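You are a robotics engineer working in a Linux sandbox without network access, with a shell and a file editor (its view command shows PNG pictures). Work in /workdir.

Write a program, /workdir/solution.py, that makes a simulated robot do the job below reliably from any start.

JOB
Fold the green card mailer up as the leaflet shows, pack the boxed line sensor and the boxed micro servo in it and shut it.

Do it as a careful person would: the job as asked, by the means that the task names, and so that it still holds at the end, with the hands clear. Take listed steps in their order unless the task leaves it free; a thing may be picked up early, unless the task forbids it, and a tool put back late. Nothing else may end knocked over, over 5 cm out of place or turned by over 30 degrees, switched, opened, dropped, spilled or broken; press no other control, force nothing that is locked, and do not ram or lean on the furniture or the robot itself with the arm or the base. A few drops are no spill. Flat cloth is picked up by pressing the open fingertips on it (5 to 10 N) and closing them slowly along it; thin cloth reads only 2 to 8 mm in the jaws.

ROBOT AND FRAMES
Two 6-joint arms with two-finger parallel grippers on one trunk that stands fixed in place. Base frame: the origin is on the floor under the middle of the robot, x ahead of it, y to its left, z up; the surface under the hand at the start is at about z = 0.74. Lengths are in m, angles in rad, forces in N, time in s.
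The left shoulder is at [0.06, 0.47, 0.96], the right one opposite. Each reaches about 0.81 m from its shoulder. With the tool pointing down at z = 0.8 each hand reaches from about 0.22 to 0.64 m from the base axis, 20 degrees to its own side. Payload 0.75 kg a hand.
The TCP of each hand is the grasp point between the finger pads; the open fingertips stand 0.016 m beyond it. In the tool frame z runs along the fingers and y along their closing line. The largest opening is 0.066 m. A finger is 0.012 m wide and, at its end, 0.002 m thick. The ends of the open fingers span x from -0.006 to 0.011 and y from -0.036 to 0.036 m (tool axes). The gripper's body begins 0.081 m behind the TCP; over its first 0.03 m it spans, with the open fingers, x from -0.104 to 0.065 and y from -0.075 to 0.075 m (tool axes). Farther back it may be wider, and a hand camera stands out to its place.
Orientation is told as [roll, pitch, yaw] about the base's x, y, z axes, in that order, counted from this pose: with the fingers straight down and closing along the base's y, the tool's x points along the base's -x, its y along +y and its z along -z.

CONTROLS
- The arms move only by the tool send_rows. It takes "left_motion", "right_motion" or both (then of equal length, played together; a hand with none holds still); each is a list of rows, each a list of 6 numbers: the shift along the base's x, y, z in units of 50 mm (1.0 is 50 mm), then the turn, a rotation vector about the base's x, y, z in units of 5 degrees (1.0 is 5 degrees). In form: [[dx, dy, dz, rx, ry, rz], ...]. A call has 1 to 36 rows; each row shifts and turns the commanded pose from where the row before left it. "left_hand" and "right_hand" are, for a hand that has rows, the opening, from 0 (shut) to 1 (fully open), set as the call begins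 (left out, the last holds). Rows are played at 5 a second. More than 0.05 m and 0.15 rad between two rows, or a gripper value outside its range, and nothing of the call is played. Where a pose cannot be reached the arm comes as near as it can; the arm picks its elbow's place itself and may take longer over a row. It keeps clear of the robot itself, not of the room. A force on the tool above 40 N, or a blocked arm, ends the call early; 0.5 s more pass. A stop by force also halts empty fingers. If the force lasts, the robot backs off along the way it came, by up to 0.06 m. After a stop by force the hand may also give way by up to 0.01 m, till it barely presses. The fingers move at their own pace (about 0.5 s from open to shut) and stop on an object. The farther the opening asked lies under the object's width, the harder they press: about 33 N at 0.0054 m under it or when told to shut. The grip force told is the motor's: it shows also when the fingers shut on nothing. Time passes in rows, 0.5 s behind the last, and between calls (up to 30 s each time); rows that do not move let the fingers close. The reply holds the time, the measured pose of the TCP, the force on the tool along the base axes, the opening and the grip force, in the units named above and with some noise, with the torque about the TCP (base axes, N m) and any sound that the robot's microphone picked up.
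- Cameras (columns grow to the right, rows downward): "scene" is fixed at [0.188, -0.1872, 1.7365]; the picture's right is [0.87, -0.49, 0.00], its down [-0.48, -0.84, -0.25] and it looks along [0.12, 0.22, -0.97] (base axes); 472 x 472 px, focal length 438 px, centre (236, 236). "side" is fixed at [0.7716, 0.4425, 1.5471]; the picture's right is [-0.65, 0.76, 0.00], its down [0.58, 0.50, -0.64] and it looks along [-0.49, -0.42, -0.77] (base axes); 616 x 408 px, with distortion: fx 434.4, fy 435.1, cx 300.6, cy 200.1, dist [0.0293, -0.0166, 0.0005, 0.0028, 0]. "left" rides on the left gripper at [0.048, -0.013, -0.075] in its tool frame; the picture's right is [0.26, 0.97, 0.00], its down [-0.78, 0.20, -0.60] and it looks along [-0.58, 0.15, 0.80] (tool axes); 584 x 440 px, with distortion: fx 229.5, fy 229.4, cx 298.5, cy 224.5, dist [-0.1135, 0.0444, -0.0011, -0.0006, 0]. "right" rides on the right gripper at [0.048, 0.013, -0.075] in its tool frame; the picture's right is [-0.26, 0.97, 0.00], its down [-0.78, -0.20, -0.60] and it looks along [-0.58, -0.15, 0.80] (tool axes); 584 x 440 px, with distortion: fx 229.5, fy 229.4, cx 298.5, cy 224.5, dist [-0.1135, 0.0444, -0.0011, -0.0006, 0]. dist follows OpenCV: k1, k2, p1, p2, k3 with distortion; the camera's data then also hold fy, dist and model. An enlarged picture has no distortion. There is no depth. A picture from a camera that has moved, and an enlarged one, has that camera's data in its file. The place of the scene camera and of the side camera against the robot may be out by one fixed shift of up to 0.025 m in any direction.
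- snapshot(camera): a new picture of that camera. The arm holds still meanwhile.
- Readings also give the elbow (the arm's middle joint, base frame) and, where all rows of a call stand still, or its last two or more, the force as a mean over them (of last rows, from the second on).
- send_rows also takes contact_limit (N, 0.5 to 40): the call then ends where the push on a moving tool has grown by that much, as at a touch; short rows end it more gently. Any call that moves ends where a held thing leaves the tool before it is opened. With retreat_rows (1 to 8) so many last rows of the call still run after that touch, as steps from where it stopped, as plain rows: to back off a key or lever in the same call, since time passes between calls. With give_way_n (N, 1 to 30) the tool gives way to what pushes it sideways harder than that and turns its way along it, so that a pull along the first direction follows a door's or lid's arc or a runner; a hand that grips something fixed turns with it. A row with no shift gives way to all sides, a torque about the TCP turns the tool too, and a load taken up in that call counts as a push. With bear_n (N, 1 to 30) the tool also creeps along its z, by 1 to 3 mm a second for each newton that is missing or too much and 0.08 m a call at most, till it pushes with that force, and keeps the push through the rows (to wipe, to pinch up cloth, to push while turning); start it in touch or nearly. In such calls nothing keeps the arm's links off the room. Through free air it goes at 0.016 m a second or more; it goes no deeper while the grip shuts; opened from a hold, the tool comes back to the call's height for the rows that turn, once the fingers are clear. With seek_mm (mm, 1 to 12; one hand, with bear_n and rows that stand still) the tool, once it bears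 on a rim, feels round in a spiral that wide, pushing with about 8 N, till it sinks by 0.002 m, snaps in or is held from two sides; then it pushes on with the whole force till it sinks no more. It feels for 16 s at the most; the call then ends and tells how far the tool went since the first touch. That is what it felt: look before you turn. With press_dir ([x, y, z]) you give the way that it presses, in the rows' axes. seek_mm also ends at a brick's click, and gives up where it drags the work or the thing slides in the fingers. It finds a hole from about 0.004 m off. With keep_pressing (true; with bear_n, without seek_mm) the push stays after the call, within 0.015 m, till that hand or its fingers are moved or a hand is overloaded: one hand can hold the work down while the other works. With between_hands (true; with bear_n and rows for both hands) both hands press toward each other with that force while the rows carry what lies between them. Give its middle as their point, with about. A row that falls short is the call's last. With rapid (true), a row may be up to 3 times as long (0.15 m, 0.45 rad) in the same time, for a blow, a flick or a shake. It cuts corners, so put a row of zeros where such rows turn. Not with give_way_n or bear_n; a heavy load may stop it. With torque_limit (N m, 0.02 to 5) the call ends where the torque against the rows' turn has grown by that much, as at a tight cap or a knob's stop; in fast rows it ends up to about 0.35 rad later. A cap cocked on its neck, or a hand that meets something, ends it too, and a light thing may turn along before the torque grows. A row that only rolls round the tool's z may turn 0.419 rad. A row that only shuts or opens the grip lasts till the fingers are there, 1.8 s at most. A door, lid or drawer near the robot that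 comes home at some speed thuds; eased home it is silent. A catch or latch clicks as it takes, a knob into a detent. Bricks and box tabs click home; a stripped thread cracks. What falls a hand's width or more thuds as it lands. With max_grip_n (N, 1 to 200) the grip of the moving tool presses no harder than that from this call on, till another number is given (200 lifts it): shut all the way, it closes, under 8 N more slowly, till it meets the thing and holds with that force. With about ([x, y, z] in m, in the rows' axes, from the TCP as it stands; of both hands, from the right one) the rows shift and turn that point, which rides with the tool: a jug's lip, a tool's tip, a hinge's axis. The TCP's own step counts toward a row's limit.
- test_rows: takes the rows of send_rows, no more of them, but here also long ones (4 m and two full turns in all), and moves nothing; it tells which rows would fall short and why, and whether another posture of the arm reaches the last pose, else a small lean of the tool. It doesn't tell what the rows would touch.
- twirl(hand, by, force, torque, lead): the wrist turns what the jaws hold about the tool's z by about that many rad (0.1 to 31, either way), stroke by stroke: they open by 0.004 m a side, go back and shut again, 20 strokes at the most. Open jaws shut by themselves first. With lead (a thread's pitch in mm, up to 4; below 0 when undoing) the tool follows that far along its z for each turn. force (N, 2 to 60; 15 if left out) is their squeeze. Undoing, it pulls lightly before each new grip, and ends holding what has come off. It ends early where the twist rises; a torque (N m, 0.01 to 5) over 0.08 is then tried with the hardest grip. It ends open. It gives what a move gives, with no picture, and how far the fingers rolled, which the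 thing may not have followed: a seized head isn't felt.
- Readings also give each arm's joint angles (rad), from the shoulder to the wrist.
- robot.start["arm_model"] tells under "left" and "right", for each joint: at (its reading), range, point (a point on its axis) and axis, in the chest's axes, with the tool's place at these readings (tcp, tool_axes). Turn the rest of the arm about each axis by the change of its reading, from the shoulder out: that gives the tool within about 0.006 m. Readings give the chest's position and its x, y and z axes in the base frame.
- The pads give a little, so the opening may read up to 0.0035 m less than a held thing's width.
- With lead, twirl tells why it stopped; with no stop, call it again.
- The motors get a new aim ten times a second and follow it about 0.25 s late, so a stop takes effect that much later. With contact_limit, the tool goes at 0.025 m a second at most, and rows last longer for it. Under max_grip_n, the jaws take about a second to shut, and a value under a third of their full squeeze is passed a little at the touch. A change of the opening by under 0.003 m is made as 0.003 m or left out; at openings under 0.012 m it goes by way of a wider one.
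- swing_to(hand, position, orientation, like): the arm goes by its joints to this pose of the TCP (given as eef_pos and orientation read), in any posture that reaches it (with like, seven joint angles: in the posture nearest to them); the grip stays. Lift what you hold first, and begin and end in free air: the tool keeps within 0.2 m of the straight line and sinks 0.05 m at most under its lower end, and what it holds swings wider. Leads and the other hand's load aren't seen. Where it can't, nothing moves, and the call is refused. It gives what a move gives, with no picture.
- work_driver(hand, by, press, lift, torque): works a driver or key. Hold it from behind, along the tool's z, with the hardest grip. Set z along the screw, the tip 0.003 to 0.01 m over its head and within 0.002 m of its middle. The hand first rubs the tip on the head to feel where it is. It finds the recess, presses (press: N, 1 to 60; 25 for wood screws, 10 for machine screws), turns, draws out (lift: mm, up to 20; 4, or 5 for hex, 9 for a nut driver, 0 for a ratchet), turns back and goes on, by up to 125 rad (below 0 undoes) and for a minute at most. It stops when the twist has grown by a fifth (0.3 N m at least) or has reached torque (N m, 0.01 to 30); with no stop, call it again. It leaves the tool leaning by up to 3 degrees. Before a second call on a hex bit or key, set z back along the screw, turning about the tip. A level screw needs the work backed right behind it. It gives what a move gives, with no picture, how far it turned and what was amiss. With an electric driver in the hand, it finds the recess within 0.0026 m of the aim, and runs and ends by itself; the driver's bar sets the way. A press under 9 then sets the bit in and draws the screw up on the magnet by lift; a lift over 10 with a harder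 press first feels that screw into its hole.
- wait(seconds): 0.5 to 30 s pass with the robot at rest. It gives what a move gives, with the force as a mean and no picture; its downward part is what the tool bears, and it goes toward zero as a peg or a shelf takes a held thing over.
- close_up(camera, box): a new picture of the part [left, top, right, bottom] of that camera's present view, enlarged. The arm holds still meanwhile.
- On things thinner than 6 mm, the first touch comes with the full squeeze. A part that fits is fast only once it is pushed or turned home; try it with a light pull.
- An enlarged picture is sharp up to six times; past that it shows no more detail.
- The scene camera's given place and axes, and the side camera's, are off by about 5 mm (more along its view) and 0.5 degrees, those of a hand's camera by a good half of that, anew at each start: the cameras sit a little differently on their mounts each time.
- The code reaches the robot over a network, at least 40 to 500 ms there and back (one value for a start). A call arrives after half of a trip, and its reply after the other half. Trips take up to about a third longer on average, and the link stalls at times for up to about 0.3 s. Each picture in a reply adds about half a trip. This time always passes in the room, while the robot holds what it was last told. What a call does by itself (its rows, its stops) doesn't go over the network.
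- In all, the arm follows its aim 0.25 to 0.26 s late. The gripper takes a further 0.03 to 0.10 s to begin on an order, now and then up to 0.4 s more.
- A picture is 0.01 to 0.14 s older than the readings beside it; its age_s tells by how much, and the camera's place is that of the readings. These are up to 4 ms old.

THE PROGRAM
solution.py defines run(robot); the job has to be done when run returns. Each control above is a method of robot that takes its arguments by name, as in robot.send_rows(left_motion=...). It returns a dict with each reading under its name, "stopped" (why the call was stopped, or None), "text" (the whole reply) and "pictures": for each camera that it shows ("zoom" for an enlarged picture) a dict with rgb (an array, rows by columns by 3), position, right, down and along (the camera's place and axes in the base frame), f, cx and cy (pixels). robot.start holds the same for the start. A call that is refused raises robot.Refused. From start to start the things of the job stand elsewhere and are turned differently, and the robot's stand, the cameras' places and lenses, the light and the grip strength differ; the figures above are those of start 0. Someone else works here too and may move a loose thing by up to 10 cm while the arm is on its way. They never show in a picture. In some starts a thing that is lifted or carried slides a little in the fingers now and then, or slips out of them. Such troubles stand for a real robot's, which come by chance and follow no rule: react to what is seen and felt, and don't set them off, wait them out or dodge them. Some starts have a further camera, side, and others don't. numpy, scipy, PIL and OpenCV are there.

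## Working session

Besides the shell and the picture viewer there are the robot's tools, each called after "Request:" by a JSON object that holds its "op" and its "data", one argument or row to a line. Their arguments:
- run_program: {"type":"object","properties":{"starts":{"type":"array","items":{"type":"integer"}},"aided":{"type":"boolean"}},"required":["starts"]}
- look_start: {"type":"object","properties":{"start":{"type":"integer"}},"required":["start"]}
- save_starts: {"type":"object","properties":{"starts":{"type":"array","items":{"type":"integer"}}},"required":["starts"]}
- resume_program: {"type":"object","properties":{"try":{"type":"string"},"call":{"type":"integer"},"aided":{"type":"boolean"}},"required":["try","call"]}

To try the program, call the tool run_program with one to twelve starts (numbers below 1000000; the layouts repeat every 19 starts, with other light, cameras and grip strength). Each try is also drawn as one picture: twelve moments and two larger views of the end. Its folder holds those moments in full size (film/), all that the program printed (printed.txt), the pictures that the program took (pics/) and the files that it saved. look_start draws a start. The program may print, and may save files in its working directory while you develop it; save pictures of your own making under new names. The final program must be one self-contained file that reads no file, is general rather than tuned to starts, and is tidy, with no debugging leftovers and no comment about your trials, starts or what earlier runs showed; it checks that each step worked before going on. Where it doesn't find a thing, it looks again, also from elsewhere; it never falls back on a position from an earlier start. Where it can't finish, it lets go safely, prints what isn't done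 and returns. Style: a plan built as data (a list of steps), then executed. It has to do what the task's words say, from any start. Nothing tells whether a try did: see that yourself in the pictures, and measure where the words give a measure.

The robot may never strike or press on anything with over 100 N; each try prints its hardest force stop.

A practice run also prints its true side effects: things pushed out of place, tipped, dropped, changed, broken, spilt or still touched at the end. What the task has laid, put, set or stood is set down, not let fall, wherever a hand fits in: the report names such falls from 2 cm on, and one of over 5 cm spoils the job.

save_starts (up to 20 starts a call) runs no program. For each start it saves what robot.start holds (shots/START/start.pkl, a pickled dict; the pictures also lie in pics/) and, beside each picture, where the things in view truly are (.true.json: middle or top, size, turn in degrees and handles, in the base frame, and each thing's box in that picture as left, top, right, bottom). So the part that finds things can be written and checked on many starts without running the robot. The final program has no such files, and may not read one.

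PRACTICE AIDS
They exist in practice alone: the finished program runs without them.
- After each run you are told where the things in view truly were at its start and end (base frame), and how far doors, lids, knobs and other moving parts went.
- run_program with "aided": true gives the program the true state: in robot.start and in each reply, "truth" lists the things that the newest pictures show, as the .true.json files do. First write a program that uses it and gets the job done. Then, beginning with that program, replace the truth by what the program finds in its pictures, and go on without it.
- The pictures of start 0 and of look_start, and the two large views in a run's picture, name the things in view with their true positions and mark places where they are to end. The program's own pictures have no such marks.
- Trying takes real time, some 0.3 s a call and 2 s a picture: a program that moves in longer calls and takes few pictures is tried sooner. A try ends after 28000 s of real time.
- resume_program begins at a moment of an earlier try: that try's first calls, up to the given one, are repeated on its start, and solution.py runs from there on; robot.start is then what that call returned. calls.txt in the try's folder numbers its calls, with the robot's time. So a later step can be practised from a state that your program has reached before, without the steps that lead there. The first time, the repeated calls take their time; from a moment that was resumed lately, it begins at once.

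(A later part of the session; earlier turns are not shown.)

```bash
cd /workdir/f; cat e_job.py h_plan.py
```

```text
# ---------------------------------------------------------------------------------------------------- the job's state

FLAT = dict.fromkeys(CREASES, 0.0)
WIDE_OPEN = dict.fromkeys(HANDS, FULL_GAP)
LOOKOUT = ((335, 310, 210), leaning(0, 0, 0))
OTHER_LOOKOUT = ((290, 270, 260), leaning(8, -6, 25))
PART_LOOKOUTS = [((290, 300, 190), leaning(14, 0, 90)), ((330, 150, 240), leaning(12, -8, 110)),
                 ((390, 390, 200), leaning(16, 0, 70))]
SIGHTING_POSES = [((380, 190, 130), leaning(0, 12, 30)), ((420, 130, 90), leaning(-25, 20, 75)),
                  ((480, 130, 70), leaning(0, 14, 90)), ((450, 190, 60), leaning(-15, 48, 30)),
                  ((350, 110, 60), leaning(0, 35, 0)), ((390, 110, 60), leaning(-14, 17, 270)),
                  ((390, 210, 70), leaning(-4, 12, 280)), ((350, 170, 150), leaning(-10, 25, 200)),
                  ((400, 150, 120), leaning(-10, 50, 90)), ((335, 240, 210), leaning(0, 0, 0))]
LOCKED_WALL = {'outer': 89.5, 'top': 84, 'inner': 95, 'front ear': 90, 'back ear': 90}
ARM_SPREAD = np.array([0.03, 0.015, 0.015, 0.06, 0.04, 0.08] + [3] * 3 + [0.005] * 3)
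Sight = namedtuple('Sight', 'hand joints nominal camera pivot weight')


class Job:
    """What is known about the mailer and the parts, and the means of finding it out."""

    def __init__(self, robot):
        self.rig = Rig(robot)
        self.pose, self.fold = None, dict(FLAT)
        self.views = []
        self.parts = {}
        self.packed = {}
        self.clicks = Counter()
        self.tries = Counter()

    def clicked(self, side):
        """Whether both tabs of a side wall have been heard to go home."""
        return self.clicks[side] >= 2

    def limits(self):
        """The play left to the creases that the locked side walls hold."""
        limits = {f'{side} {name}': (angle, angle) for side in filter(self.clicked, HANDS)
                  for name, angle in LOCKED_WALL.items()}
        return {**limits, 'front': (82, 92), 'back': (82, 92)} if all(map(self.clicked, HANDS)) else limits

    def lid_gap(self):
        """By how many degrees the lid stands open."""
        return 180 - self.fold['back'] - self.fold['lid']

    def to_lookout(self, lookout=LOOKOUT):
        self.rig.move(both(lookout), 220, WIDE_OPEN, rest=1, by_joints=True)

    def to_work_frame(self, points):
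        return np.asarray(points, float) @ turn(Z, self.pose[2]).T + (*self.pose[:2], 0)

    def to_mailer_frame(self, pose):
        return np.r_[(turn(Z, -self.pose[2]) @ (*(pose - self.pose)[:2], 0))[:2], pose[2] - self.pose[2]]

    def find_blank(self):
        """The flat blank in the scene camera, with the hands first in one place and then in another."""
        for lookout in (LOOKOUT, OTHER_LOOKOUT, LOOKOUT):
            self.to_lookout(lookout)
            tracker = Tracker([self.rig.look('scene')], (0, 0, 0), FLAT)
            tracker.search()
            self.pose = tracker.pose
            view = self.rig.look('scene', self.surroundings(40))
            sight = sight_blank(view, self.pose, np.array([25, 25, 20, 0.01, 0.01, 0.1]))
            if sight:
                return sight[0]
        raise GiveUp('the flat mailer is nowhere to be seen')

    def calibrate(self):
        """Find the errors of both arms and of all cameras from pictures of the flat blank."""
        for _ in range(3):
            before = self.find_blank()
            guess, sights = self.pose, []
            for waypoint in SIGHTING_POSES:
                paths = both(waypoint)
                shift = np.clip(guess[1] + 0.8 * guess[2], -70, 100) * V
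                self.rig.move({hand: [path[0]._replace(tip=path[0].tip + shift)] for hand, path in paths.items()}, 220,
                              rest=1, by_joints=True)
                sights += filter(None, map(self.sight_with, HANDS))
                self.adjust(sights, guess)
            view = self.rig.look('scene', self.surroundings(40))
            after = sight_blank(view, guess, np.array([25, 25, 20, 0.01, 0.01, 0.1]))
            enough = min(Counter(sight.hand for sight in sights)[hand] for hand in HANDS) >= 5
            if enough and after and np.abs(after[0].across(CORNERS) - before.across(CORNERS)).max() < 3:
                scene = after[0].from_mailer((0, 0, -self.pose[2]))
                self.rig.scene = self.rig.scene._replace(eye=scene.eye + (*self.pose[:2], 0), axes=scene.axes)
                return
        raise GiveUp('the arms could not be measured against the mailer')

    def sight_with(self, hand):
        arm, picture = self.rig.arms[hand], self.rig.shoot(hand)
        nominal = Camera.of(picture)
        tracker = Tracker([View(arm.camera(nominal, arm.joints, arm.errors), picture['rgb'])], self.pose, FLAT)
        tracker.slide(8)
        sight = sight_blank(tracker.views[0], tracker.pose, np.array([20, 20, 20, 0.08, 0.08, 0.08]))
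        if sight:
            covariance = 2 * sight[2] + np.diag([0.25] * 3 + [0.0015] * 3) ** 2
            return Sight(hand, arm.joints, nominal, *sight[:2], np.linalg.inv(np.linalg.cholesky(covariance)))

    def adjust(self, sights, guess):
        """The blank's pose and the arms' errors that best explain the sights."""
        def misfit(x):
            rows = [np.zeros(1)]
            for hand, joints, nominal, seen, pivot, weight in sights:
                errors = x[3:15] if hand == 'left' else x[15:]
                camera = self.rig.arms[hand].camera(nominal, joints, errors).from_mailer(guess + x[:3])
                twist = camera.axes @ seen.axes.T
                rows.append(weight @ np.r_[camera.eye - pivot - twist @ (seen.eye - pivot), rotvec(twist)])
            return np.concatenate(rows)

        x = least_squares(misfit, np.r_[25, 25, 3, ARM_SPREAD, ARM_SPREAD], (1e4, 1e4, 10, 4, 3))[0]
        self.pose, self.rig.arms['left'].errors, self.rig.arms['right'].errors = guess + x[:3], x[3:15], x[15:]

    def surroundings(self, margin, *folds):
        corners = np.vstack([np.vstack(outlines(fold)) for fold in (self.fold, *folds)])
        return self.to_work_frame(np.vstack([corners + margin * way for way in (U, -U, V, -V)]))

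    def survey(self, *outcomes):
        """Measure the mailer with the hands clear of it; outcomes tell how the creases just worked on may stand."""
        guesses = [{**self.fold, **outcome} for outcome in outcomes] + [self.fold]
        changed = [crease for crease in CREASES if any(crease in outcome for outcome in outcomes)]
        for lookout, narrow in ((LOOKOUT, True), (LOOKOUT, False), (OTHER_LOOKOUT, False)):
            self.to_lookout(lookout)
            points = self.surroundings(30, *guesses) if narrow else None
            self.views = [self.rig.look(name, points) for name in ('scene', *HANDS)]
            fits = []
            for fold in guesses:
                tracker = Tracker(self.views, self.pose, fold, self.limits())
                if not narrow:
                    tracker.search()
                fits.append((tracker.fit(changed), tracker))
                if fits[-1][0] > 0.85:
                    break
            quality, tracker = max(fits, key=lambda fit: fit[0])
            if quality > 0.65:
                self.pose, self.fold = tracker.pose, tracker.fold
                return quality
        raise GiveUp('the mailer cannot be made out in the pictures')

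    def follow(self, bends):
        """In the middle of a manoeuvre, with some creases bent about so: measure how far the mailer has slid."""
        fold = {**self.fold, **bends}
        points = self.surroundings(20, fold)
        tracker = Tracker([self.rig.look(name, points) for name in ('scene', *HANDS)], self.pose, fold)
        tracker.slide()
        tracker.refine((8, 5, 3), list(bends))
        if tracker.quality() < 0.5 or np.abs(tracker.pose - self.pose).max() > 30:
            raise Setback('the mailer has slid away')
        self.pose = tracker.pose

    def glance(self):
        """With the hands about to touch it: make sure that the mailer still lies where it did."""
        tracker = Tracker([self.rig.look('scene', self.surroundings(20))], self.pose, self.fold)
        hits, misses = (count.sum() for count in tracker.tally())
        if misses > hits + 10:
            raise Setback('the mailer has been moved')

    def locate(self, part):
        """Find a part on the bench, looking from one place after another."""
        likely = 'left' if self.parts.get(part, (0, part.berth))[1] > 0 else 'right'
        for waypoint in PART_LOOKOUTS:
            for hand in (likely, OTHER[likely]):
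                self.rig.move({hand: [mirrored(waypoint, hand)], OTHER[hand]: [mirrored(LOOKOUT, OTHER[hand])]}, 220,
                              WIDE_OPEN, rest=1, by_joints=True)
                for camera in (hand, 'scene'):
                    pose = find_part(self.rig.look(camera), part, (430, 260 * SIGN[hand]), 260, cell=2.5)
                    if pose is not None:
                        self.parts[part] = pose
                        return pose
        raise GiveUp(f'the {part.name} is nowhere to be seen')

    def check_contents(self):
        """While the finished tray stands open, note where in it the parts lie. Turned-in wings may hide them."""
        if not all(map(self.clicked, HANDS)) or self.lid_gap() < 65:
            return
        if max(self.fold['left wing'], self.fold['right wing']) < 45:
            self.packed = {}
        for part in (SERVO, SENSOR):
            for view in self.views:
                pose = find_part(view, part, self.pose, 75)
                if pose is not None and (np.abs(self.to_mailer_frame(pose)[:2]) < (38, 70)).all():
                    self.packed[part] = self.to_mailer_frame(pose)
                    break

    def stowed(self, part):
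        """Whether a packed part is clear of the tuck flap, the wings and the lane down the middle."""
        u, v = footprint(part, self.packed[part]).T
        return u.min() > -45 and np.abs(v).max() < 75 and (np.sign(part.berth) * (v - 4)).min() > 6

    def lane(self):
        """The v of the strip of floor between the two packed parts."""
        servo, sensor = (footprint(part, self.packed[part])[:, 1] for part in (SERVO, SENSOR))
        return (servo.min() + sensor.max()) / 2

    def withdraw(self):
        """Let go, and draw each hand back along its fingers, up, and out to its side."""
        paths, gaps = {}, {}
        for hand, arm in self.rig.arms.items():
            tip, axes = arm.pose()
            paths[hand] = [(tip, axes)] * 2
            if abs(tip[1]) < 280 or tip[2] < 120:
                back = tip - 80 * axes[:, 2]
                aside = np.array([min(tip[0], 440), max(SIGN[hand] * back[1], 200) * SIGN[hand], max(tip[2], 170)])
                paths[hand] = [(back if joints_for(hand, back, axes) is not None else tip + (-15, 30 * SIGN[hand], 40), axes),
                               (aside, axes)]
            gaps[hand] = max(arm.gap + 12, 30) if arm.gap > 1 else 8
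        self.rig.move({hand: [self.rig.arms[hand].pose()] for hand in HANDS}, 60, gaps, rest=3, max_grip_n=FULL_GRIP)
        self.rig.move(paths, 100)


class Site:
    """The mailer's frame for a manoeuvre. These are written with the left hand at work on the mailer's left side
    and the right hand holding; for the right hand the site mirrors them."""

    def __init__(self, job, hand, attempt):
        self.job, self.rig, self.attempt = job, job.rig, attempt
        self.hand = hand or ('left' if job.pose[1] > 0 else 'right')
        self.arm = job.rig.arms[self.hand]
        self.pinned_at = job.pose

    def bend(self, crease):
        return self.job.fold[crease if crease in PANELS else f'{self.hand} {crease}']

    def place(self, waypoint, hand):
        """The working hand follows the mailer when it slides; the holding hand keeps its place."""
        tip, axes, push = mirrored(waypoint, self.hand)
        x, y, yaw = self.job.pose if hand == self.hand else self.pinned_at
        heading = turn(Z, yaw)
        return Waypoint(heading @ tip + (x, y, 0), heading @ axes, heading @ push)

    def holding_at(self):
        tip = self.rig.arms[OTHER[self.hand]].pose()[0] - (*self.pinned_at[:2], 0)
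        return turn(Z, -self.pinned_at[2]) @ tip * (1, SIGN[self.hand], 1)

    def move(self, speed, work=(), hold=(), gap=None, hold_gap=None, **options):
        roles = ((self.hand, work, gap), (OTHER[self.hand], hold, hold_gap))
        self.rig.move({hand: [self.place(waypoint, hand) for waypoint in path] for hand, path, _ in roles if path}, speed,
                      {hand: width for hand, _, width in roles if width is not None}, **options)

    def approach(self, work=(), hold=(), gap=None, hold_gap=None):
        """Swing in from the lookout and check on the mailer once more."""
        self.move(200, work, hold, gap, hold_gap, by_joints=True)
        self.job.glance()

    def make_up(self, waypoint):
        """If the working hand has fallen short of a waypoint, aim that much beyond it."""
        aim = self.place(waypoint, self.hand)
        short = aim.tip - self.arm.pose()[0]
        if np.linalg.norm(short) > 1.5:
            self.rig.move({self.hand: [aim._replace(tip=aim.tip + short.clip(-12, 12))]}, 30, rest=1)


# ---------------------------------------------------------------------------------------------------- the plan

Step = namedtuple('Step', 'name hand action done stand outcomes tries', defaults=[None, [], 3])

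# Where the mailer has to lie for both arms to reach: the least and the greatest x, y and yaw.
NEAR = np.array([(330, -6, -1), (358, 24, 10)])
CRANK = np.array([(340, -15, -2), (368, 30, 10)])
NEARER = np.array([(320, -15, -1), (362, 30, 12)])
AHEAD = np.array([(380, -20, -5), (406, 20, 5)])
TRAY = np.array([(374, -24, -5), (406, 24, 5)])
LID = np.array([(364, -18, -5), (399, 18, 5)])


def bent(crease, least):
    return lambda job: job.fold[crease] >= least


def either(*conditions):
    return lambda job: any(condition(job) for condition in conditions)


def every(*conditions):
    return lambda job: all(condition(job) for condition in conditions)


def locked(side):
    return lambda job: side_rolled(job.fold, side)


def raised(side):
    return every(bent(f'{side} outer', 14), lambda job: job.fold[f'{side} top'] + job.fold[f'{side} inner'] > 12)


def out_of_the_way(part):
    return either(lambda job: part in job.packed or abs(job.parts.get(part, 0 * Z)[1]) > 315, every(*map(raised, HANDS)))


def lid_within(degrees):
    return lambda job: job.lid_gap() <= degrees


def tried(name, times):
    return lambda job: job.tries[name] >= times


def side_wall_steps(side):
    """A wall whose tabs did not click when it was pressed is squeezed anew."""
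    roll, press = f'roll the {side} side wall over', f"click the {side} wall's tabs home"

    def folded(outer, top, inner):
        return {f'{side} outer': outer, f'{side} top': top, f'{side} inner': inner, 'back': 88}

    def clicked(job):
        return job.clicked(side)

    return [Step(roll, side, roll_side, either(clicked, every(locked(side), lambda job: job.tries[roll] > job.tries[press])),
                 TRAY, [folded(90, 78, 101), folded(52, 48, 62), folded(48, 42, 10)], 5),
            Step(press, side, seat_tabs, clicked, TRAY, [folded(90, 78, 101), folded(52, 48, 62)], 5)]


def packing_steps(part):
    side, move = 'left' if part.berth > 0 else 'right', f'move the {part.name} clear of the flaps'
    return [Step(f'pack the {part.name}', side, partial(pack, part), lambda job: part in job.packed, TRAY, tries=5),
            Step(move, side, partial(restow, part),
                 either(lambda job: part in job.packed and job.stowed(part), tried(move, 3), bent('left wing', 45)), TRAY)]


EARS = [(side, end) for side in HANDS for end in ('back', 'front')]
EARS_BEGUN = either(*[bent(f'{side} {end} ear', 45) for side, end in EARS], *map(locked, HANDS))
PLAN = [
    *[Step(f'set the {part.name} aside', 'left', partial(set_aside, part), out_of_the_way(part), tries=4)
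      for part in (SENSOR, SERVO)],
    Step('raise a wing', 'left', raise_wing, either(bent('left wing', 37), bent('back', 35)), NEAR,
         [{'left wing': 45}], 6),
    Step('crease the front and back walls', 'left', crease_walls, bent('back', 35), CRANK,
         [{'front': 25, 'back': 54, 'left wing': 5}]),
    Step('stand the back wall up', 'left', set_back_wall,
         either(every(bent('back', 76), tried('stand the back wall up', 1)), bent('front', 60)), NEARER,
         [{'back': 92, 'left back ear': -30, 'right back ear': -30}]),
    Step('stand the front wall up', 'left', set_front_wall, either(bent('front', 86), EARS_BEGUN), AHEAD,
         [{'front': 90, 'left front ear': -14, 'right front ear': -14}], 5),
    *[Step(f'turn the {side} {end} ear in', side, partial(set_ear, end), either(bent(f'{side} {end} ear', 79), raised(side)),
           TRAY, [{f'{side} {end} ear': 90}], 4) for side, end in EARS],
    Step('straighten the front wall', 'left', nudge_front_wall,
         either(bent('front', 85), every(*map(locked, HANDS)), tried('straighten the front wall', 3),
                every(bent('front', 83), tried('straighten the front wall', 1))), TRAY, [{'front': 87}]),
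    *[Step(f'raise the {side} side wall', side, raise_side, raised(side), TRAY,
           [{f'{side} outer': outer, f'{side} top': top, f'{side} inner': 2} for outer, top in ((47, 21), (21, 46))], 4)
      for side in HANDS],
    *side_wall_steps('left'),
    *side_wall_steps('right'),
    *packing_steps(SERVO),
    *packing_steps(SENSOR),
    *[Step(f'turn the {side} wing in', side, set_wing, either(bent(f'{side} wing', 82), lid_within(60)), TRAY, [{f'{side} wing': 89}])
      for side in HANDS],
    Step('crease the tuck flap', None, crease_tuck, either(bent('tuck', 28), lid_within(60)), LID, [{'tuck': 40}]),
    Step('shut the lid', None, shut_lid, lid_within(22), LID, [{'lid': 90, 'tuck': 88}, {'lid': 50, 'tuck': 70}]),
    Step('press the lid home', None, press_lid,
         either(lid_within(7), every(lid_within(10), tried('press the lid home', 2))), None, [{'lid': 90}]),
]


def square_up(job, stand, strictly):
    """Bring the mailer to where both arms can do the next step. Tells whether it had to be moved."""
    if (abs(job.pose - stand.mean(0)) <= np.ptp(stand, axis=0) * (0.36 if strictly else 0.5)).all():
        return False
    job.tries['square the mailer up'] += 1
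    if job.tries['square the mailer up'] > 20:
        raise GiveUp('the mailer does not stay where it is put')
    (carry_tray if job.fold['front'] > 70 else drag_blank)(job, stand.mean(0))
    return True


def execute(job, plan):
    """Carry out the first step that is not done, look at the result, and so on."""
    while step := next((step for step in plan if not step.done(job)), None):
        outcomes, clicks = [], job.rig.clicks
        try:
            attempt = job.tries[step.name]
            if step.stand is None or not square_up(job, step.stand, strictly=attempt > 0):
                if attempt >= step.tries:
                    raise GiveUp(f'could not {step.name}')
                job.tries[step.name] += 1
                outcomes = step.outcomes
                step.action(Site(job, step.hand, attempt))
        except Setback as reason:
            print(f'Setback while trying to {step.name}: {reason}')
            job.withdraw()
        job.clicks[step.hand] += job.rig.clicks - clicks
        job.survey(*outcomes)
        job.check_contents()


def run(robot):
    job = Job(robot)
    try:
        job.calibrate()
        for part in (SENSOR, SERVO):
            job.locate(part)
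        job.survey()
        execute(job, PLAN)
        print('The mailer is folded, packed and shut.')
    except (GiveUp, Setback, robot.Refused) as reason:
        print(f'Stopping: {reason}.')
        print('Not done:', '; '.join(step.name for step in PLAN if not step.done(job)))
        try:
            job.withdraw()
            job.to_lookout()
        except (Setback, robot.Refused):
            print('The hands could not be drawn back fully.')
```

```bash
cd /workdir/f; cat g_moves.py
```

```text
# ---------------------------------------------------------------------------------------------------- manoeuvres

FRONT_HINGE, BACK_HINGE = np.array([-54, 0, HALF_CARD]), np.array([54.1, 0, HALF_CARD])
SIDE_HINGE, WALL_HEIGHT, LID_LENGTH = np.array([0, 93.3, HALF_CARD]), 59, 104.4
ON_FLAP = leaning(0, -33, 180)
ON_FLOOR = leaning(-14, -17, 270)
INTO_TRAY = leaning(-14, 0, 270)


def pad(point, axes, finger, gap, push=(0, 0, 0)):
    """The waypoint that puts the tip of one finger (+1 or -1 along the tool's y) at the point."""
    return Waypoint(np.array(point, float) - finger * gap / 2 * axes[:, 1], axes, push)


def on_arc(hinge, flat, angle, radius, behind=0.0, raised=Z):
    """A point just behind a panel that has turned from the direction flat towards raised, and its direction."""
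    c, s = cos_sin(angle)
    return hinge + radius * (c * flat + s * raised) + behind * (s * flat - c * raised), c * flat + s * raised


def sweep(waypoint_at, start, end, count=4):
    return [waypoint_at(*values) for values in np.linspace(start, end, count + 1)[1:]]


def pin(u, v, axes, force):
    """Set the fingertips on flat card, then press."""
    return [((u, v, 5), axes), ((u, v, 5), axes, (0, 0, -force))]


def raise_wing(site):
    """Roll a wing up by friction on one finger pad, to get a handle on the blank."""
    hinge, length, force = np.array([177, 81.85, HALF_CARD]), 50.45, (10, 12, 8)[site.attempt % 3]
    axes, on_lid, start = leaning(0, 14, 90), leaning(-25, -22, 90), max(site.bend('wing'), 0)
    edge, outward = on_arc(hinge, V, start, length, 1.5 if start < 8 else 5)

    def beside(out, up, push=(0, 0, 0)):
        return pad(edge + out * V + up * Z, axes, 1, FULL_GAP, push)

    def rolled(angle, squeeze, dip=0):
        point, direction = on_arc(hinge, V, angle, length - 0.6 * dip, 1.2 if start < 8 else 4)
        return pad(point, leaning(-dip, 14, 90), 1, FULL_GAP, -squeeze * direction)

    site.approach([beside(3, 87)], [((174, -45, 80), on_lid)], FULL_GAP, 0)
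    site.move(100, [beside(3, 15)], [((174, -45, 18), on_lid)], trim=True, rest=1)
    site.move(100, [beside(3, 7)], [((174, -45, 10), on_lid)], trim=True, rest=1)
    site.move(30, [beside(3, 0, -4 * Z * (start < 8))], pin(174, -45, on_lid, 24), rest=1)
    braced = ((174, -45, 5), on_lid, (0, force / 2, -24))
    site.move(20, [beside(0, 0, -force * outward - 2 * Z)], [braced], rest=1)
    lift = [rolled(angle, force) for angle in range(10, 51, 10) if angle > start]
    site.move(40, lift + [rolled(62, 7, 3), rolled(75, 4, 6), rolled(90, 2, 8), rolled(104, 0.5, 10)],
              [braced] * len(lift) + pin(174, -45, on_lid, 20)[1:], rest=1)
    site.move(100, [pad((174, 100, 58), axes, 1, FULL_GAP), pad((160, 130, 66), axes, 1, FULL_GAP), ((130, 180, 110), axes)],
              [((174, -45, 8), on_lid), ((174, -45, 50), on_lid), ((150, -90, 90), on_lid)])


def on_wing(front, back, wing, slew=0, depth=28):
    """The hand on the wing, with the blank turned up about the front crease and the lid about the back crease."""
    point, axes = on_panel('left wing', {'back': back, 'left wing': wing}, (180, 81.85 + depth, 0),
                           turn(Z, -slew) @ frame(-V, Z))
    tilt = turn(V, -front)
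    return Waypoint(FRONT_HINGE + tilt @ (point - FRONT_HINGE), tilt @ axes)


def cranking(hinge, front, back, wing, slew, pull, drive):
    tip, axes, _ = on_wing(front, back, wing, slew)
    outward = unit((tip - hinge) * (1, 0, 1))
    return Waypoint(tip, axes, pull * outward + drive * np.cross(outward, V))


def crease_walls(site):
    """With the wing as a handle, crank the blank about the front crease and then about the back crease."""
    wing, on_front, on_base = min(44, site.bend('wing')), leaning(0, -40, 180), leaning(-28, -14, 180)
    front, back = partial(cranking, FRONT_HINGE), partial(cranking, BACK_HINGE, 0)
    far = on_wing(0, 0, wing, 0, 90)
    site.approach([far._replace(tip=far.tip + 20 * Z)], [((-76, -60, 110), on_front), ((-76, 0, 45), on_front)], 27, 0)
    site.move(150, [on_wing(0, 0, wing, 0, 66)], [((-76, 0, 14), on_front)], trim=True, rest=1)
    site.move(60, [on_wing(0, 0, wing)], pin(-76, 0, on_front, 20), rest=1)
    site.move(100, [on_wing(0, 0, wing)], gap=0, rest=3)
    if not 0.5 < site.arm.gap < 5:
        raise Setback('the wing is not between the fingers')
    site.move(100, sweep(front, (0, 0, wing, 0, 0, 0), (25, 12, 25, 0, 2, 1)))
    site.move(150, sweep(front, (25, 12, 25, 0, 2, 1), (70, 10, 15, 0, 3, 1)), rest=2)
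    site.move(150, sweep(front, (70, 10, 15, 0, 3, 1), (30, 8, 25, 0, 0, 0)))
    site.move(100, [on_wing(30, 8, 25)] * 2 + sweep(on_wing, (30, 8, 25), (0, 8, 30), 3),
              [((-76, 0, 8), on_front), ((-76, -15, 50), on_front), ((-50, -30, 60), leaning(-8, -8, 180)),
               ((-18, -40, 50), on_base), ((-18, -40, 14), on_base)], rest=1)
    site.move(50, hold=pin(-18, -40, on_base, 24), rest=1)
    site.move(100, sweep(back, (8, 30, 0, 0, 0), (28, 25, 4, 3, 1.5), 2) + sweep(back, (28, 25, 4, 3, 1.5), (55, 18, 10, 3, 1), 3))
    site.move(100, sweep(back, (55, 18, 10, 3, 1), (110, 10, 24, 2, 1.2), 5), rest=1)
    site.move(100, sweep(back, (110, 10, 24, 2, 1.2), (110, -20, 24, 2, 1.2), 3), rest=1)  # straightens the wing again
    site.rig.wait(3)
    site.move(120, sweep(back, (110, -20, 24, 2, 1.2), (95, 3, 20, 1, 0.5), 2) + sweep(back, (95, 3, 20, 1, 0.5), (60, 3, 15, 0, 0)))
    site.move(100, [on_wing(0, 60, 3, 15)], gap=33, rest=2)
    site.move(150, [on_wing(0, 60, 3, 15, 80), on_wing(0, 60, 3, 15, 120)],
              [((-18, -40, 10), on_base), ((-25, -70, 70), on_base)])


def behind_lid(angle, radius, v, rise, lean, twist):
    """Shut fingers that reach in from the side and lie against the outside of the back wall or the lid."""
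    up = on_arc(0, U, angle - twist, 0)[1]
    out = np.cross(V, up)
    (c, s), (c2, s2) = cos_sin(rise), cos_sin(lean)
    return Waypoint(on_arc(BACK_HINGE + v * V, U, angle, radius, 3)[0], frame(-(c2 * (c * V + s * up) + s2 * out), -out))


def set_back_wall(site):
    """Push the back wall far past upright and hold it there, so that it springs back to upright."""
    start = np.clip(site.bend('back') - 5, 40, 74)
    pressing = behind_lid(140, 52, 45, 50, 15, 50).axes

    def on_wall(angle, radius, force=0):
        return Waypoint(on_arc(BACK_HINGE + 45 * V, U, angle, radius, 3.5)[0], pressing, force * np.array([-0.3, 0, -1]))

    site.approach([behind_lid(start, 125, 215, 26, 7, 0)], [((0, -190, 60), ON_FLAP)], 0, FULL_GAP)
    site.move(150, [behind_lid(start - 2, 115, 165, 26, 7, 0)], [((0, -182, 14), ON_FLAP)], trim=True, rest=1)
    site.move(100, [behind_lid(start - 1, 112, 120, 26, 7, 0), behind_lid(start, 112, 68, 26, 7, 0)],
              pin(0, -182, ON_FLAP, 16), rest=1)
    site.move(100, sweep(behind_lid, (start, 112, 68, 26, 7, 0), (105, 110, 50, 35, 20, 15), 5)
              + sweep(behind_lid, (105, 110, 50, 35, 20, 15), (128, 105, 45, 45, 15, 35), 3), rest=1)
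    site.move(80, [on_wall(131, 80), on_wall(135, 52, 2)], rest=1)
    site.move(40, [on_wall(142, 52, 6), on_wall(152, 52, 14)], rest=2)
    site.rig.wait(12)
    site.move(100, [on_wall(138, 52, 2), on_wall(128, 75), behind_lid(112, 105, 50, 38, 20, 20)]
              + sweep(behind_lid, (112, 105, 50, 38, 20, 20), (76, 105, 55, 25, 12, 0), 3))
    site.move(150, [behind_lid(76, 105, 170, 25, 12, 0), behind_lid(76, 115, 215, 25, 12, 0)],
              [((0, -182, 8), ON_FLAP), ((0, -190, 60), ON_FLAP)])


def set_front_wall(site):
    """The same for the front wall, with the pad of one finger."""
    gap, v, upright, start, on_flap = 50, -55, leaning(0, 12, 180), site.bend('front'), leaning(0, -40, 180)
    before = np.array([-62 - WALL_HEIGHT * cos_sin(start)[0], v, 12 if start < 50 else 30])

    def on_wall(angle, du, down=0, inward=0, radius=50):
        point = on_arc(FRONT_HINGE + v * V, -U, angle, radius, 1.5)[0]
        return pad(point, leaning(du, 16, 180), 1, gap, (inward, 0, -down))

    site.approach([((-50, 150, 130), leaning(0, 20, 180)), pad(before * (1, 1, 0) + (0, 40, 95), upright, 1, gap)],
                  [((0, -180, 60), on_flap)], gap, FULL_GAP)
    site.move(100, [pad(before + 45 * Z, upright, 1, gap)], [((0, -166, 14), on_flap)], trim=True, rest=1)
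    site.move(100, [pad(before + 20 * Z, upright, 1, gap), pad(before, upright, 1, gap)], pin(0, -166, on_flap, 19), rest=1)
    rising = [before + 9 * U, (-95, v, 26), (-78, v, 42)] if start < 50 else []
    site.move(50, [pad(point, upright, 1, gap) for point in rising] + [on_wall(90, -8, 0, 2.5)], rest=1)
    site.job.follow({'front': 85})
    site.move(50, [on_wall(110, -12, 1, 2.5), on_wall(130, -16, 2.5, 2), on_wall(142, -20, 6, 2), on_wall(152, -20, 14, 4)], rest=2)
    site.rig.wait(12)
    site.move(100, sweep(on_wall, (150, -20), (80, -8)) + [on_wall(82, -8, radius=90), ((-70, 40, 120), leaning(-11, 16, 180))],
              pin(0, -166, on_flap, 19)[1:] * 4 + [((0, -166, 8), on_flap), ((-15, -205, 70), on_flap)])


def set_ear(end, site):
    """Bend an ear far inwards with the slanted fingertips, low down so that its wall stays upright."""
    name, sign, on_floor = f'left {end} ear', 1 if end == 'back' else -1, INTO_TRAY
    angles = (-62, -25, 10, 45, 75, 100, 125, 150)
    leans = (-10, -12, -18, -25, -31, -31, -31, -31) if end == 'back' else (-4, -9, -12, -10, -6, -2, 2, 4)

    def on_ear(angle, force=0.0):
        axes = leaning(np.interp(angle, angles, leans), np.interp(angle, (-25, 45), (54, 48)) if end == 'back' else 48, 30)
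        wall = np.interp(angle, (75, 150), (88, 84))
        point, panel = on_panel(name, {end: wall, name: angle}, (sign * 67, 127.9, 0))
        behind = -panel[:, 2]
        margin = HALF_CARD + 4.85 * abs(behind @ axes[:, 0]) + 1.3 * abs(behind @ axes[:, 1])
        return Waypoint(point + margin * behind, axes, -force * behind)

    start = np.clip(site.bend(f'{end} ear') - 30, -62, 50)
    first = on_ear(start)
    clear = first.tip + (20, 3, 0) if end == 'back' else first.tip + (-5, 10, 0)
    outside = clear + (sign * 8, 45, 8)
    site.approach([(outside + (0, 25, 50), first.axes)],
                  [((-30, -170, 130), leaning(-10, -10, 240)), ((-12, -35, 90), on_floor)], 0, 50)
    site.move(120, [(outside, first.axes)], [((-2, -35, 14), on_floor)], trim=True, rest=1)
    site.move(60, [(clear, first.axes)], pin(-2, -35, on_floor, 20))
    site.move(60, [first] + [on_ear(angle, 0.7) for angle in angles if angle > start + 10], rest=1)
    site.make_up(on_ear(150, 0.7))
    site.rig.wait(10)
    last = on_ear(98)
    site.move(80, [on_ear(120), last, (last.tip + 35 * V, last.axes)])
    site.move(150, [((0, 150, 40), leaning(-10, 48, 30)), ((-10, 190, 80), leaning(-10, 48, 30))],
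              [((-2, -35, 8), on_floor), ((-12, -42, 95), on_floor), ((-28, -100, 150), on_floor)])


def nudge_front_wall(site):
    """Folding the ears lets the front wall sink outwards a little: push it upright again."""
    axes = leaning(-11, 28, 90)
    site.approach([((-70, 150, 150), axes), ((-88, 60, 85), axes)],
                  [((-30, -170, 160), leaning(-10, -10, 240)), ((-8, -38, 100), INTO_TRAY)], 0, 40)
    site.move(120, [((-84, 55, 48), axes)], [((2, -38, 14), INTO_TRAY)], trim=True, rest=1)
    site.move(60, hold=pin(2, -38, INTO_TRAY, 15))
    site.move(40, [((-63, 55, 48), axes)], rest=3)
    site.move(150, [((-75, 55, 50), axes), ((-80, 70, 100), axes), ((-70, 160, 160), axes)],
              [((2, -38, 14), INTO_TRAY), ((-12, -45, 100), INTO_TRAY), ((-25, -110, 160), INTO_TRAY)])


def raise_side(site):
    """Get a fingertip under a side flap, lift it upright, and break the crease at the top of the outer wall."""
    edge, force, axes, steep = 216.9, (6, 8, 5)[site.attempt % 3], leaning(0, 14, 270), leaning(-12, 24, 270)

    def at(v, z, push=(0, 0, 0)):
        return pad((0, v, z), axes, -1, FULL_GAP, push)

    def braced(side_push, down=20):
        return [((0, -33, 5), ON_FLOOR, (0, side_push, -down))]

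    def under(angle, radius, inward, drive, du=0, dv=14, gap=FULL_GAP):
        point, direction = on_arc(SIDE_HINGE, V, angle, radius, 1.5)
        return pad(point, leaning(du, dv, 270), -1, gap, drive * np.cross(U, direction) - inward * direction)

    def above_top(angle, drive):
        point, direction = on_arc(SIDE_HINGE + WALL_HEIGHT * Z, V, 90 + angle, 29, 1.5)
        return pad(point, steep, -1, 50, drive * np.cross(U, direction))

    site.approach([((-10, 210, 150), leaning(-5, 10, 280)), at(edge + 3, 57)],
                  [((-20, -170, 170), leaning(-10, -10, 260)), ((-14, -33, 95), ON_FLOOR)], FULL_GAP, 0)
    site.move(100, [at(edge + 3, 15)], [((0, -33, 18), ON_FLOOR)], trim=True, rest=1)
    site.move(100, [at(edge + 3, 7)], [((0, -33, 10), ON_FLOOR)], trim=True, rest=1)
    site.move(30, [at(edge + 3, 0, (0, 0, -4))], pin(0, -33, ON_FLOOR, 20), rest=1)
    site.move(20, [at(edge, 0, (0, -force, -2))], braced(force / 2), rest=1)
    site.move(20, [at(edge - 1.5, 15, (0, -force, 0))], rest=4)
    site.move(40, [at(edge + 6, 15), at(edge + 5, 5), at(edge + 3, 0, (0, 0, -3))], braced(0), rest=1)
    site.move(20, [at(edge - 4, 0, (0, -2, 0))], braced(2))
    site.move(7, [at(edge - 4, 0, (0, -2, 6))], rest=1)  # lightens the fingertip till it slides under the edge
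    site.move(40, [under(5, 121, 2.5, 1), under(15, 120, 2.5, 1.3), under(25, 119, 2, 1.3), under(35, 118, 1, 1)], rest=1)
    site.move(100, [under(50, 112, 0, 0.5, -4), under(65, 104, 0, 0.5, -8, 16), under(80, 95, 0, 1, -12, 20, 60),
                    under(90, 90, 0, 1.5, -12, 24, 50)], gap=50, rest=1)
    site.move(40, [above_top(10, 3), above_top(25, 5)], braced(3), rest=1)
    site.move(40, [above_top(40, 4), above_top(55, 3)], braced(1), rest=1)
    site.move(120, [above_top(20, 0), under(80, 105, 0, 0, -12, 20, 50), under(62, 135, 0, 0, -12, 18, 50),
                    pad((-3, 165, 140), leaning(-14, 18, 270), 1, 48)], braced(0, 16))
    site.move(150, [((-20, 230, 170), leaning(-8, 10, 290))],
              [((0, -33, 8), ON_FLOOR), ((-14, -40, 100), ON_FLOOR), ((-25, -110, 160), ON_FLOOR)])


def roll_side(site):
    """Roll the inner wall over the ears with one finger, then squeeze the double wall between both. The tabs reach
    their slots only if the ears lie low, so the other hand holds the back wall upright meanwhile."""
    axes, on_lid = INTO_TRAY, leaning(28, -50, 330)
    overhead = [((-20, -170, 170), leaning(-10, -10, 260)), ((-14, -33, 95), ON_FLOOR)]
    round_the_wing = [((10, -210, 170), leaning(0, -40, 320)), ((105, -185, 125), on_lid), ((108, -78, 85), on_lid)]
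    outer, curl = site.bend('outer'), site.bend('top') + site.bend('inner')

    def by_curl(*values):
        return np.interp(curl, (27, 50, 70, 100), values)

    def inner_finger(v, z, dv, gap=48):
        return pad((-3, v, z), leaning(-14, dv, 270 + 0.4 * dv), 1, gap)

    top_crease = on_arc(SIDE_HINGE, V, outer, WALL_HEIGHT)[0]
    _, v, z = on_arc(top_crease, V, outer + curl, by_curl(46, 36, 33, 0))[0]
< truncated lines 249-256 >
...wider, (over + 68) / 2, 12 + wider / 2, gap)])
    site.move(50, [inner_finger(52, by_curl(68, 68, 66, 56), 7)], gap=48, rest=1)
    site.move(120, hold=[((0, -33, 8), ON_FLOOR), ((-12, -42, 80), ON_FLOOR), ((-15, -100, 140), ON_FLOOR)])
    site.move(200, hold=round_the_wing[:2], by_joints=True)
    site.move(120, hold=round_the_wing[2:], trim=True, rest=1)
    site.move(50, hold=[((62, -78, 85), on_lid)], rest=2)
    site.move(50, [inner_finger(52, 46, 2)], rest=1)
    site.move(50, [inner_finger(58, 28, 0, 38)], gap=38, rest=1)
    site.move(40, [((-3, 82, 26), axes, -Z), ((-3, 83, 12), axes, -3 * Z)], gap=27, rest=2)
    for _ in range(3):
        site.move(50, [((-3, 88, 12), axes, -Z)], gap=0, rest=5)
        if site.arm.gap < 12:
            break
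        site.move(50, [((-3, 84, 8), axes, -3 * Z)], gap=24, rest=2)
    site.move(50, [((-3, 88, 12), axes, -Z)], gap=0, rest=3, max_grip_n=5)
    site.move(20, [((-3, 88, 5), axes, -7 * Z)], rest=4)  # strokes the inner wall down, its tabs into the slots
    site.move(150, hold=round_the_wing[:0:-1])
    site.move(200, hold=round_the_wing[:1] + overhead[:1] + [((-14, -45, 110), ON_FLOOR)], by_joints=True)
    site.move(120, hold=[((0, -40, 14), ON_FLOOR)])
    site.move(50, hold=pin(0, -40, ON_FLOOR, 12))
    site.move(50, [((-3, 90, 12), axes)], gap=30, rest=2, max_grip_n=FULL_GRIP)
    site.move(50, [((-3, 104, 20), leaning(-14, 5, 270))], gap=FULL_GAP, rest=1)
    site.move(100, [((-18, 108, 100), leaning(-14, 8, 270)), ((-20, 170, 150), leaning(-14, 8, 280))])
    site.move(150, hold=[((0, -40, 8), ON_FLOOR), ((-14, -45, 100), ON_FLOOR), ((-25, -110, 160), ON_FLOOR)])


def seat_tabs(site):
    """Press on top of the double wall until its two tabs click into the base."""
    axes = leaning(-14, 6, 0)
    site.approach([((-12, 110, 110), axes)], gap=0)
    site.move(100, [((-2, 86, 72), axes)], trim=True, rest=1)
    site.move(30, [((0, 86, 62), axes), ((0, 86, 62), axes, -(18 + 2 * site.attempt) * Z)], rest=2)
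    site.move(100, [((0, 86, 66), axes), ((-15, 110, 120), axes)])


def grasp_axes(hand, pose):
    """Closing across the part, whichever way round is easier on the wrist."""
    def strain(axes):
        joints = joints_for(hand, np.r_[pose[:2], 90], axes)
        return np.inf if joints is None else abs(joints[5] + 0.9)

    return min((turn(Z, pose[2] + half) @ INTO_TRAY for half in (0, 180)), key=strain)


def pick_up(job, part):
    """Find a part, look at it again from close by, and grip it. Returns the hand and the part's pose."""
    rig, pose = job.rig, job.locate(part)
    hand = 'left' if pose[1] > 0 else 'right'
    for _ in range(3):
        axes = grasp_axes(hand, pose)
        rig.move({hand: [(np.r_[pose[:2], 75] + 62 * axes[:, 0], axes)]}, 220, {hand: FULL_GAP}, rest=1, by_joints=True)
        guess, pose = pose, find_part(rig.look(hand), part, pose, 110)
        if pose is None:
            raise Setback(f'the {part.name} is no longer there')
        if np.linalg.norm((pose - guess)[:2]) < 15:
            break
    job.parts[part], axes = pose, grasp_axes(hand, pose)
    grip(rig, hand, part, np.r_[pose[:2], 0], axes)
    return hand, pose


def grip(rig, hand, part, point, axes):
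    rig.move({hand: [(point + 45 * Z, axes), (point + 30 * Z, axes)]}, 120, trim=True, rest=1)
    rig.move({hand: [(point + 6 * Z, axes)]}, 50, rest=1)
    rig.move({hand: [(point + 6 * Z, axes)]}, 50, {hand: 0}, rest=5, max_grip_n=25)
    if abs(rig.arms[hand].gap - part.size[1] + 1) > 3.5:
        raise Setback(f'the {part.name} is not between the fingers')


def put_down(rig, hand, part, point, axes):
    rig.move({hand: [(point + 8 * Z, axes, -Z)]}, 60, rest=2, carrying=True)
    rig.move({hand: [(point + 9 * Z, axes)]}, 60, {hand: part.size[1] + 10}, rest=2, max_grip_n=FULL_GRIP)
    rig.move({hand: [(point + 45 * Z, axes)]}, 120)


def set_aside(part, site):
    """Carry a part, just above the bench, out of the way of the flaps and the hands."""
    hand, pose = pick_up(site.job, part)
    axes, place = site.rig.arms[hand].pose()[1], np.array([np.clip(pose[0], 370, 400), 375 * SIGN[hand], 0])
    site.rig.move({hand: [(np.r_[pose[:2], 15], axes), (place + 15 * Z, axes)]}, 100, carrying=True)
    put_down(site.rig, hand, part, place - 3 * Z, axes)
    site.job.locate(part)


def pack(part, site):
    """Lay a part in its half of the tray, lengthwise from front to back."""
    job, rig = site.job, site.rig
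    hand, pose = pick_up(job, part)
    site, v, axes = Site(job, hand, 0), part.berth * SIGN[hand], INTO_TRAY
    gripped = rig.arms[hand].pose()[1]
    rig.move({hand: [(np.r_[pose[:2], 95], gripped)]}, 120, carrying=True)
    site.move(150, [((-15, 160, 100), axes), ((-10, v, 100), axes), ((-2, v, 80), axes)], trim=True, rest=1, carrying=True)
    site.move(60, [((-1, v, 40), axes)], carrying=True)
    lay_in_berth(part, site)


def lay_in_berth(part, site):
    v = part.berth * SIGN[site.hand]
    berth = site.place(((-1, v, 0), INTO_TRAY), site.hand)
    put_down(site.rig, site.hand, part, berth.tip, berth.axes)
    site.move(150, [((-12, v, 100), INTO_TRAY), ((-30, 160, 140), INTO_TRAY)])


def restow(part, site):
    """Move a part that has come to lie askew or in the way to its place in the tray."""
    u, v, yaw = site.job.packed[part] * (1, SIGN[site.hand], SIGN[site.hand])
    axes = leaning(-14, 0, 270 + (yaw + 70) % 180 - 70)
    site.approach([((-30, 160, 140), INTO_TRAY), ((u - 18, v, 100), axes)], gap=part.size[1] + 14)
    spot = site.place(((u, v, 2), axes), site.hand)
    grip(site.rig, site.hand, part, spot.tip, spot.axes)
    site.move(50, [((u, v, 30), axes), ((-1, part.berth * SIGN[site.hand], 30), INTO_TRAY)], carrying=True)
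    lay_in_berth(part, site)


def set_wing(site):
    """Push a wing of the upright lid round with one finger, then squeeze it against the lid between both."""
    job, gap, on_floor = site.job, 60, leaning(-14, -14, 270)
    lane = SIGN[site.hand] * job.lane() + 4
    drive = 3 if site.bend('wing') < 45 else 1

    def side_on(slew):
        return turn(Z, slew) @ leaning(0, 54, 0)

    def on_wing_at(angle, slew, force=0.0, u=58, radius=39):
        point, direction = on_arc(np.array([u, 81.85, 112]), V, angle, radius, 1.5, -U)
        return pad(point, side_on(slew), -1, gap, force * np.cross(Z, direction))

    site.approach([((60, 230, 150), side_on(0)), ((110, 210, 125), side_on(0))],
                  [((-40, -190, 150), leaning(-10, -10, 240)), ((-24, lane, 100), on_floor)], gap, 0)
    site.move(120, [pad((100, 165, 112), side_on(0), -1, gap)], [((-2, lane, 28), on_floor)], trim=True, rest=1)
    site.move(50, [on_wing_at(-25, -8, 0, 68)], pin(-2, lane, on_floor, 20))
    site.move(40, [on_wing_at(0, -6, 0.5), on_wing_at(22, 0, drive, 52, 42), on_wing_at(42, 0, drive, 52, 42)], rest=1)
    site.move(60, [on_wing_at(62, 0, 1.5, 52, 41), on_wing_at(80, 0, 1, 54), on_wing_at(100, -4, 1),
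                   on_wing_at(132, -10, 1, 60, 40)], rest=1)
    corner = np.array([55, 49, 112])
    site.move(50, [(corner + (4, 2, 0), side_on(-10))], gap=40, rest=1)
    site.move(50, [(corner, side_on(-10))], gap=23, rest=2)
    site.rig.wait(10)
    site.move(80, [(corner, side_on(-10))], gap=50, rest=1)
    site.move(80, [(corner + (-10, 75, 10), side_on(-10))])
    site.move(150, [((20, 160, 130), side_on(-10)), ((-10, 200, 140), side_on(-10))],
              [((-2, lane, 8), on_floor), ((-26, lane, 95), on_floor), ((-60, -60, 120), on_floor)])


LID_HINGE = on_arc(BACK_HINGE, U, 85, WALL_HEIGHT)[0]
LEDGE, ON_LEDGE = np.array([0, -89.5, 67]), leaning(0, -78, 180)
TO_LEDGE = [((-30, -230, 160), leaning(0, -30, 150)), ((0, -110, 115), ON_LEDGE)]
OFF_LEDGE = [(LEDGE, ON_LEDGE), (LEDGE + 16 * Z, ON_LEDGE), ((0, -130, 115), ON_LEDGE)]


def over_lid(tip_forward):
    return turn(V, -tip_forward) @ leaning(0, np.interp(tip_forward, (0, 30), (31, 8)), 0)


def hold_ledge(site, work):
    """Pin the tray with the edge of the shut fingers on its far side wall, clear of the lid's way."""
    site.move(100, work, [(LEDGE + 26 * Z, ON_LEDGE), (LEDGE + 16 * Z, ON_LEDGE)], trim=True, rest=1)
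    site.move(40, hold=[(LEDGE + 8 * Z, ON_LEDGE)], trim=True, rest=1)
    site.move(25, hold=[(LEDGE, ON_LEDGE), (LEDGE, ON_LEDGE, (0, 0.5, -8))], rest=2)
    if np.abs(site.holding_at() - LEDGE)[1:].max() > 5:
        raise Setback('the fingers miss the top of the side wall')


def crease_tuck(site):
    """Take the tuck flap in the fork of the fingers from above and turn it forwards."""
    fold = site.job.fold
    edge = on_panel('tuck', fold, (271, 0, 0))[0]
    crease = on_panel('tuck', {**fold, 'lid': 87 - fold['back']}, (217.4, 0, 0))[0]

    def fork(angle, radius=12):
        return Waypoint(on_arc(crease, Z, max(angle - 8, 0), radius, 0, -U)[0], over_lid(angle))

    site.approach([((-20, 170, 250), over_lid(15)), (edge + (0, 10, 40), over_lid(0))], TO_LEDGE, 60, 0)
    hold_ledge(site, [(edge + 14 * Z, over_lid(0))])
    site.move(80, [fork(0)])
    site.move(50, [fork(0), fork(12), fork(40)], gap=7, rest=1)
    site.move(60, [fork(65), fork(88)], rest=10)
    site.move(100, [fork(65), fork(44)])
    site.move(100, [fork(44, 70)], gap=24, rest=1)
    site.move(150, [fork(44, 85), ((-20, 150, 240), over_lid(20))], OFF_LEDGE)


def shut_lid(site):
    """Grip the corner of lid and tuck flap, swing it down so that the flap goes in behind the front wall, and press."""
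    gap, wide, bent = 40, 62, 116

    def on_tuck(angle, radius, force=0.0, lid_give=0):
        axes = over_lid(np.interp(angle, (20, 65), (10, 0)))
        fold = {'back': 91 if lid_give else site.bend('back'), 'lid': site.bend('lid') + lid_give, 'tuck': angle}
        point, panel = on_panel('tuck', fold, (217.4 + radius, 0, -HALF_CARD))
        return pad(point - 2 * np.cross(V, axes[:, 1]), axes, -1, wide, force * panel[:, 2])

    def on_corner(ajar, tip_forward, push):
        axes, (corner, along_lid) = over_lid(tip_forward), on_arc(LID_HINGE, -U, ajar, LID_LENGTH)
        along_tuck, across = on_arc(0, -U, ajar - bent, 0)[1], axes[:, 1]
        out_of_lid, out_of_tuck = np.cross(V, along_lid), np.cross(V, along_tuck)
        reach = gap * across - HALF_CARD * (out_of_lid - out_of_tuck)
        down_lid = np.linalg.solve(np.column_stack([-along_lid, -along_tuck])[[0, 2]], reach[[0, 2]])[0]
        return pad(corner - down_lid * along_lid + HALF_CARD * out_of_lid - 2 * np.cross(V, across), axes, 1, gap, push)

    def on_lid(ajar, radius, tip_forward, force):
        point, along_lid = on_arc(LID_HINGE, -U, ajar, radius, -3.5)
        return pad(point, over_lid(tip_forward), 1, gap, -force * np.cross(V, along_lid))

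    start = site.bend('tuck')
    site.approach([((-20, 170, 250), over_lid(15)), ((45, 10, 255), over_lid(10))], TO_LEDGE, wide, 0)
    hold_ledge(site, [on_tuck(start - 25, 50)])
    site.move(50, [on_tuck(start, 43), on_tuck(68, 42, 1.5, 6), on_tuck(88, 41, 2, 7), on_tuck(104, 40, 2, 6)], rest=1)
    corner = on_corner(min(site.job.lid_gap(), 90) - 5, 0, (0, 0, -2))
    site.move(50, [corner], gap=gap, rest=1)
    if site.arm.pose()[0][2] > corner.tip[2] + 12:
        site.move(80, [on_tuck(88, 40, 0, 4), on_tuck(start - 25, 50), ((45, 10, 255), over_lid(10))], gap=wide)
        site.move(100, hold=OFF_LEDGE)
        raise Setback('the tuck flap does not bend far enough')
    site.move(50, [on_corner(70, 0, (-1, 0, -3)), on_corner(55, 6, (-0.5, 0, -3.5)), on_corner(40, 20, (0, 0, -3)),
                   on_corner(30, 29, (0.5, 0, -3)), on_corner(20, 36, (0.5, 0, -3))], rest=1)
    site.move(50, [on_corner(14, 38, (0.5, 0, -3))], rest=1)
    site.move(50, [on_lid(12, 80, 10, 2)], rest=1)
    site.move(50, [on_lid(6, 84, 3, 2.5), on_lid(0, 86, 0, 6)], rest=1)
    site.rig.wait(12)
    site.move(80, [((-50, 0, 70), over_lid(0)), ((-50, 40, 130), over_lid(0))], rest=2)
    site.move(100, hold=OFF_LEDGE)


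def press_lid(site):
    """Press home a lid that stands a little ajar."""
    axes, (point, _) = over_lid(0), on_arc(LID_HINGE, -U, site.job.lid_gap(), 86, -3.5)
    site.approach([((-30, 150, 170), axes), (point + (0, 20, 50), axes)], gap=0)
    site.move(100, [(point + 15 * Z, axes)], trim=True, rest=1)
    site.move(25, [(point, axes), (on_arc(LID_HINGE, -U, 0, 86, -3.5)[0], axes, -6 * Z)], rest=1)
    site.rig.wait(12)
    if site.arm.pose()[0][2] > WALL_HEIGHT + 11:
        raise GiveUp('something keeps the lid from going home')
    site.move(80, [((-30, 0, 75), axes), ((-40, 50, 130), axes)])


def drag_blank(job, goal):
    """Slide the blank with the fingertips of both hands pressed on panels that lie flat."""
    spots = [(0, 182)]
    if max(job.fold['back'], job.fold['left wing']) < 15:
        spots += [(40, 135), (85, 110), (165, 70)]
    stages = np.linspace(job.pose, goal, 5)

    def track(hand, spot):
        return np.array([turn(Z, pose[2]) @ (spot[0], SIGN[hand] * spot[1], 5) + (*pose[:2], 0) for pose in stages])

    def comfort(pair):
        left, right = (track(hand, spot) for hand, spot in zip(HANDS, pair))
        x = np.r_[left[:, 0], right[:, 0]]
        return min(x.min() - 270, 540 - x.max(), (left - right)[:, 1].min() - 190, 50) + 0.1 * (pair[0][1] + pair[1][1])

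    pair = max(((a, b) for a in spots for b in spots), key=comfort)
    paths = {}
    for hand, spot in zip(HANDS, pair):
        points, axes = track(hand, spot), mirrored((Z, leaning(-6, 25, 0)), hand).axes
        push = 3 * unit(points[-1] - points[0] + 1e-6) - 7 * Z
        paths[hand] = [Waypoint(point, turn(Z, pose[2] - stages[2][2]) @ axes, push) for point, pose in zip(points, stages)]

    def at(stage, height, push=0 * Z):
        return {hand: [(path[stage].tip + height * Z, path[stage].axes, push)] for hand, path in paths.items()}

    job.rig.move(at(0, 75), 200, dict.fromkeys(HANDS, 0), by_joints=True)
    job.glance()
    job.rig.move(at(0, 9), 100, trim=True, rest=1)
    job.rig.move(at(0, 0), 50)
    job.rig.move(at(0, 0, -7 * Z), 50)
    job.rig.move({hand: path[1:] for hand, path in paths.items()}, 50, rest=2)
    job.pose = np.array(goal, float)
    job.rig.move(at(-1, 3), 50)
    job.rig.move(at(-1, 75), 120)


def carry_tray(job, goal):
    """Slide the tray by its front wall."""
    overhang = np.clip(20 - on_panel('tuck', job.fold, (271, 0, 0))[0][0], 0, 30)
    site, axes = Site(job, None, 0), leaning(-6 - overhang / 4, 14, 0)
    point = on_arc(FRONT_HINGE + 22 * V, -U, job.fold['front'], 25)[0]
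    above = [((-60 - overhang, 150, 170), axes), (point + (-8 - overhang / 2, 18, 75), axes)]
    site.approach(above, gap=30)
    site.move(100, [(point + (-4, 10, 45), axes)], trim=True, rest=1)
    site.move(80, [(point, axes)])
    site.move(80, [(point, axes)], gap=0, rest=3)
    stages = np.linspace(job.pose, goal, 4)[1:]
    for job.pose in stages:
        site.move(80, [(point + Z, axes)])
    site.move(80, [(point, axes)], gap=30, rest=2)
    site.move(120, above[::-1])
```

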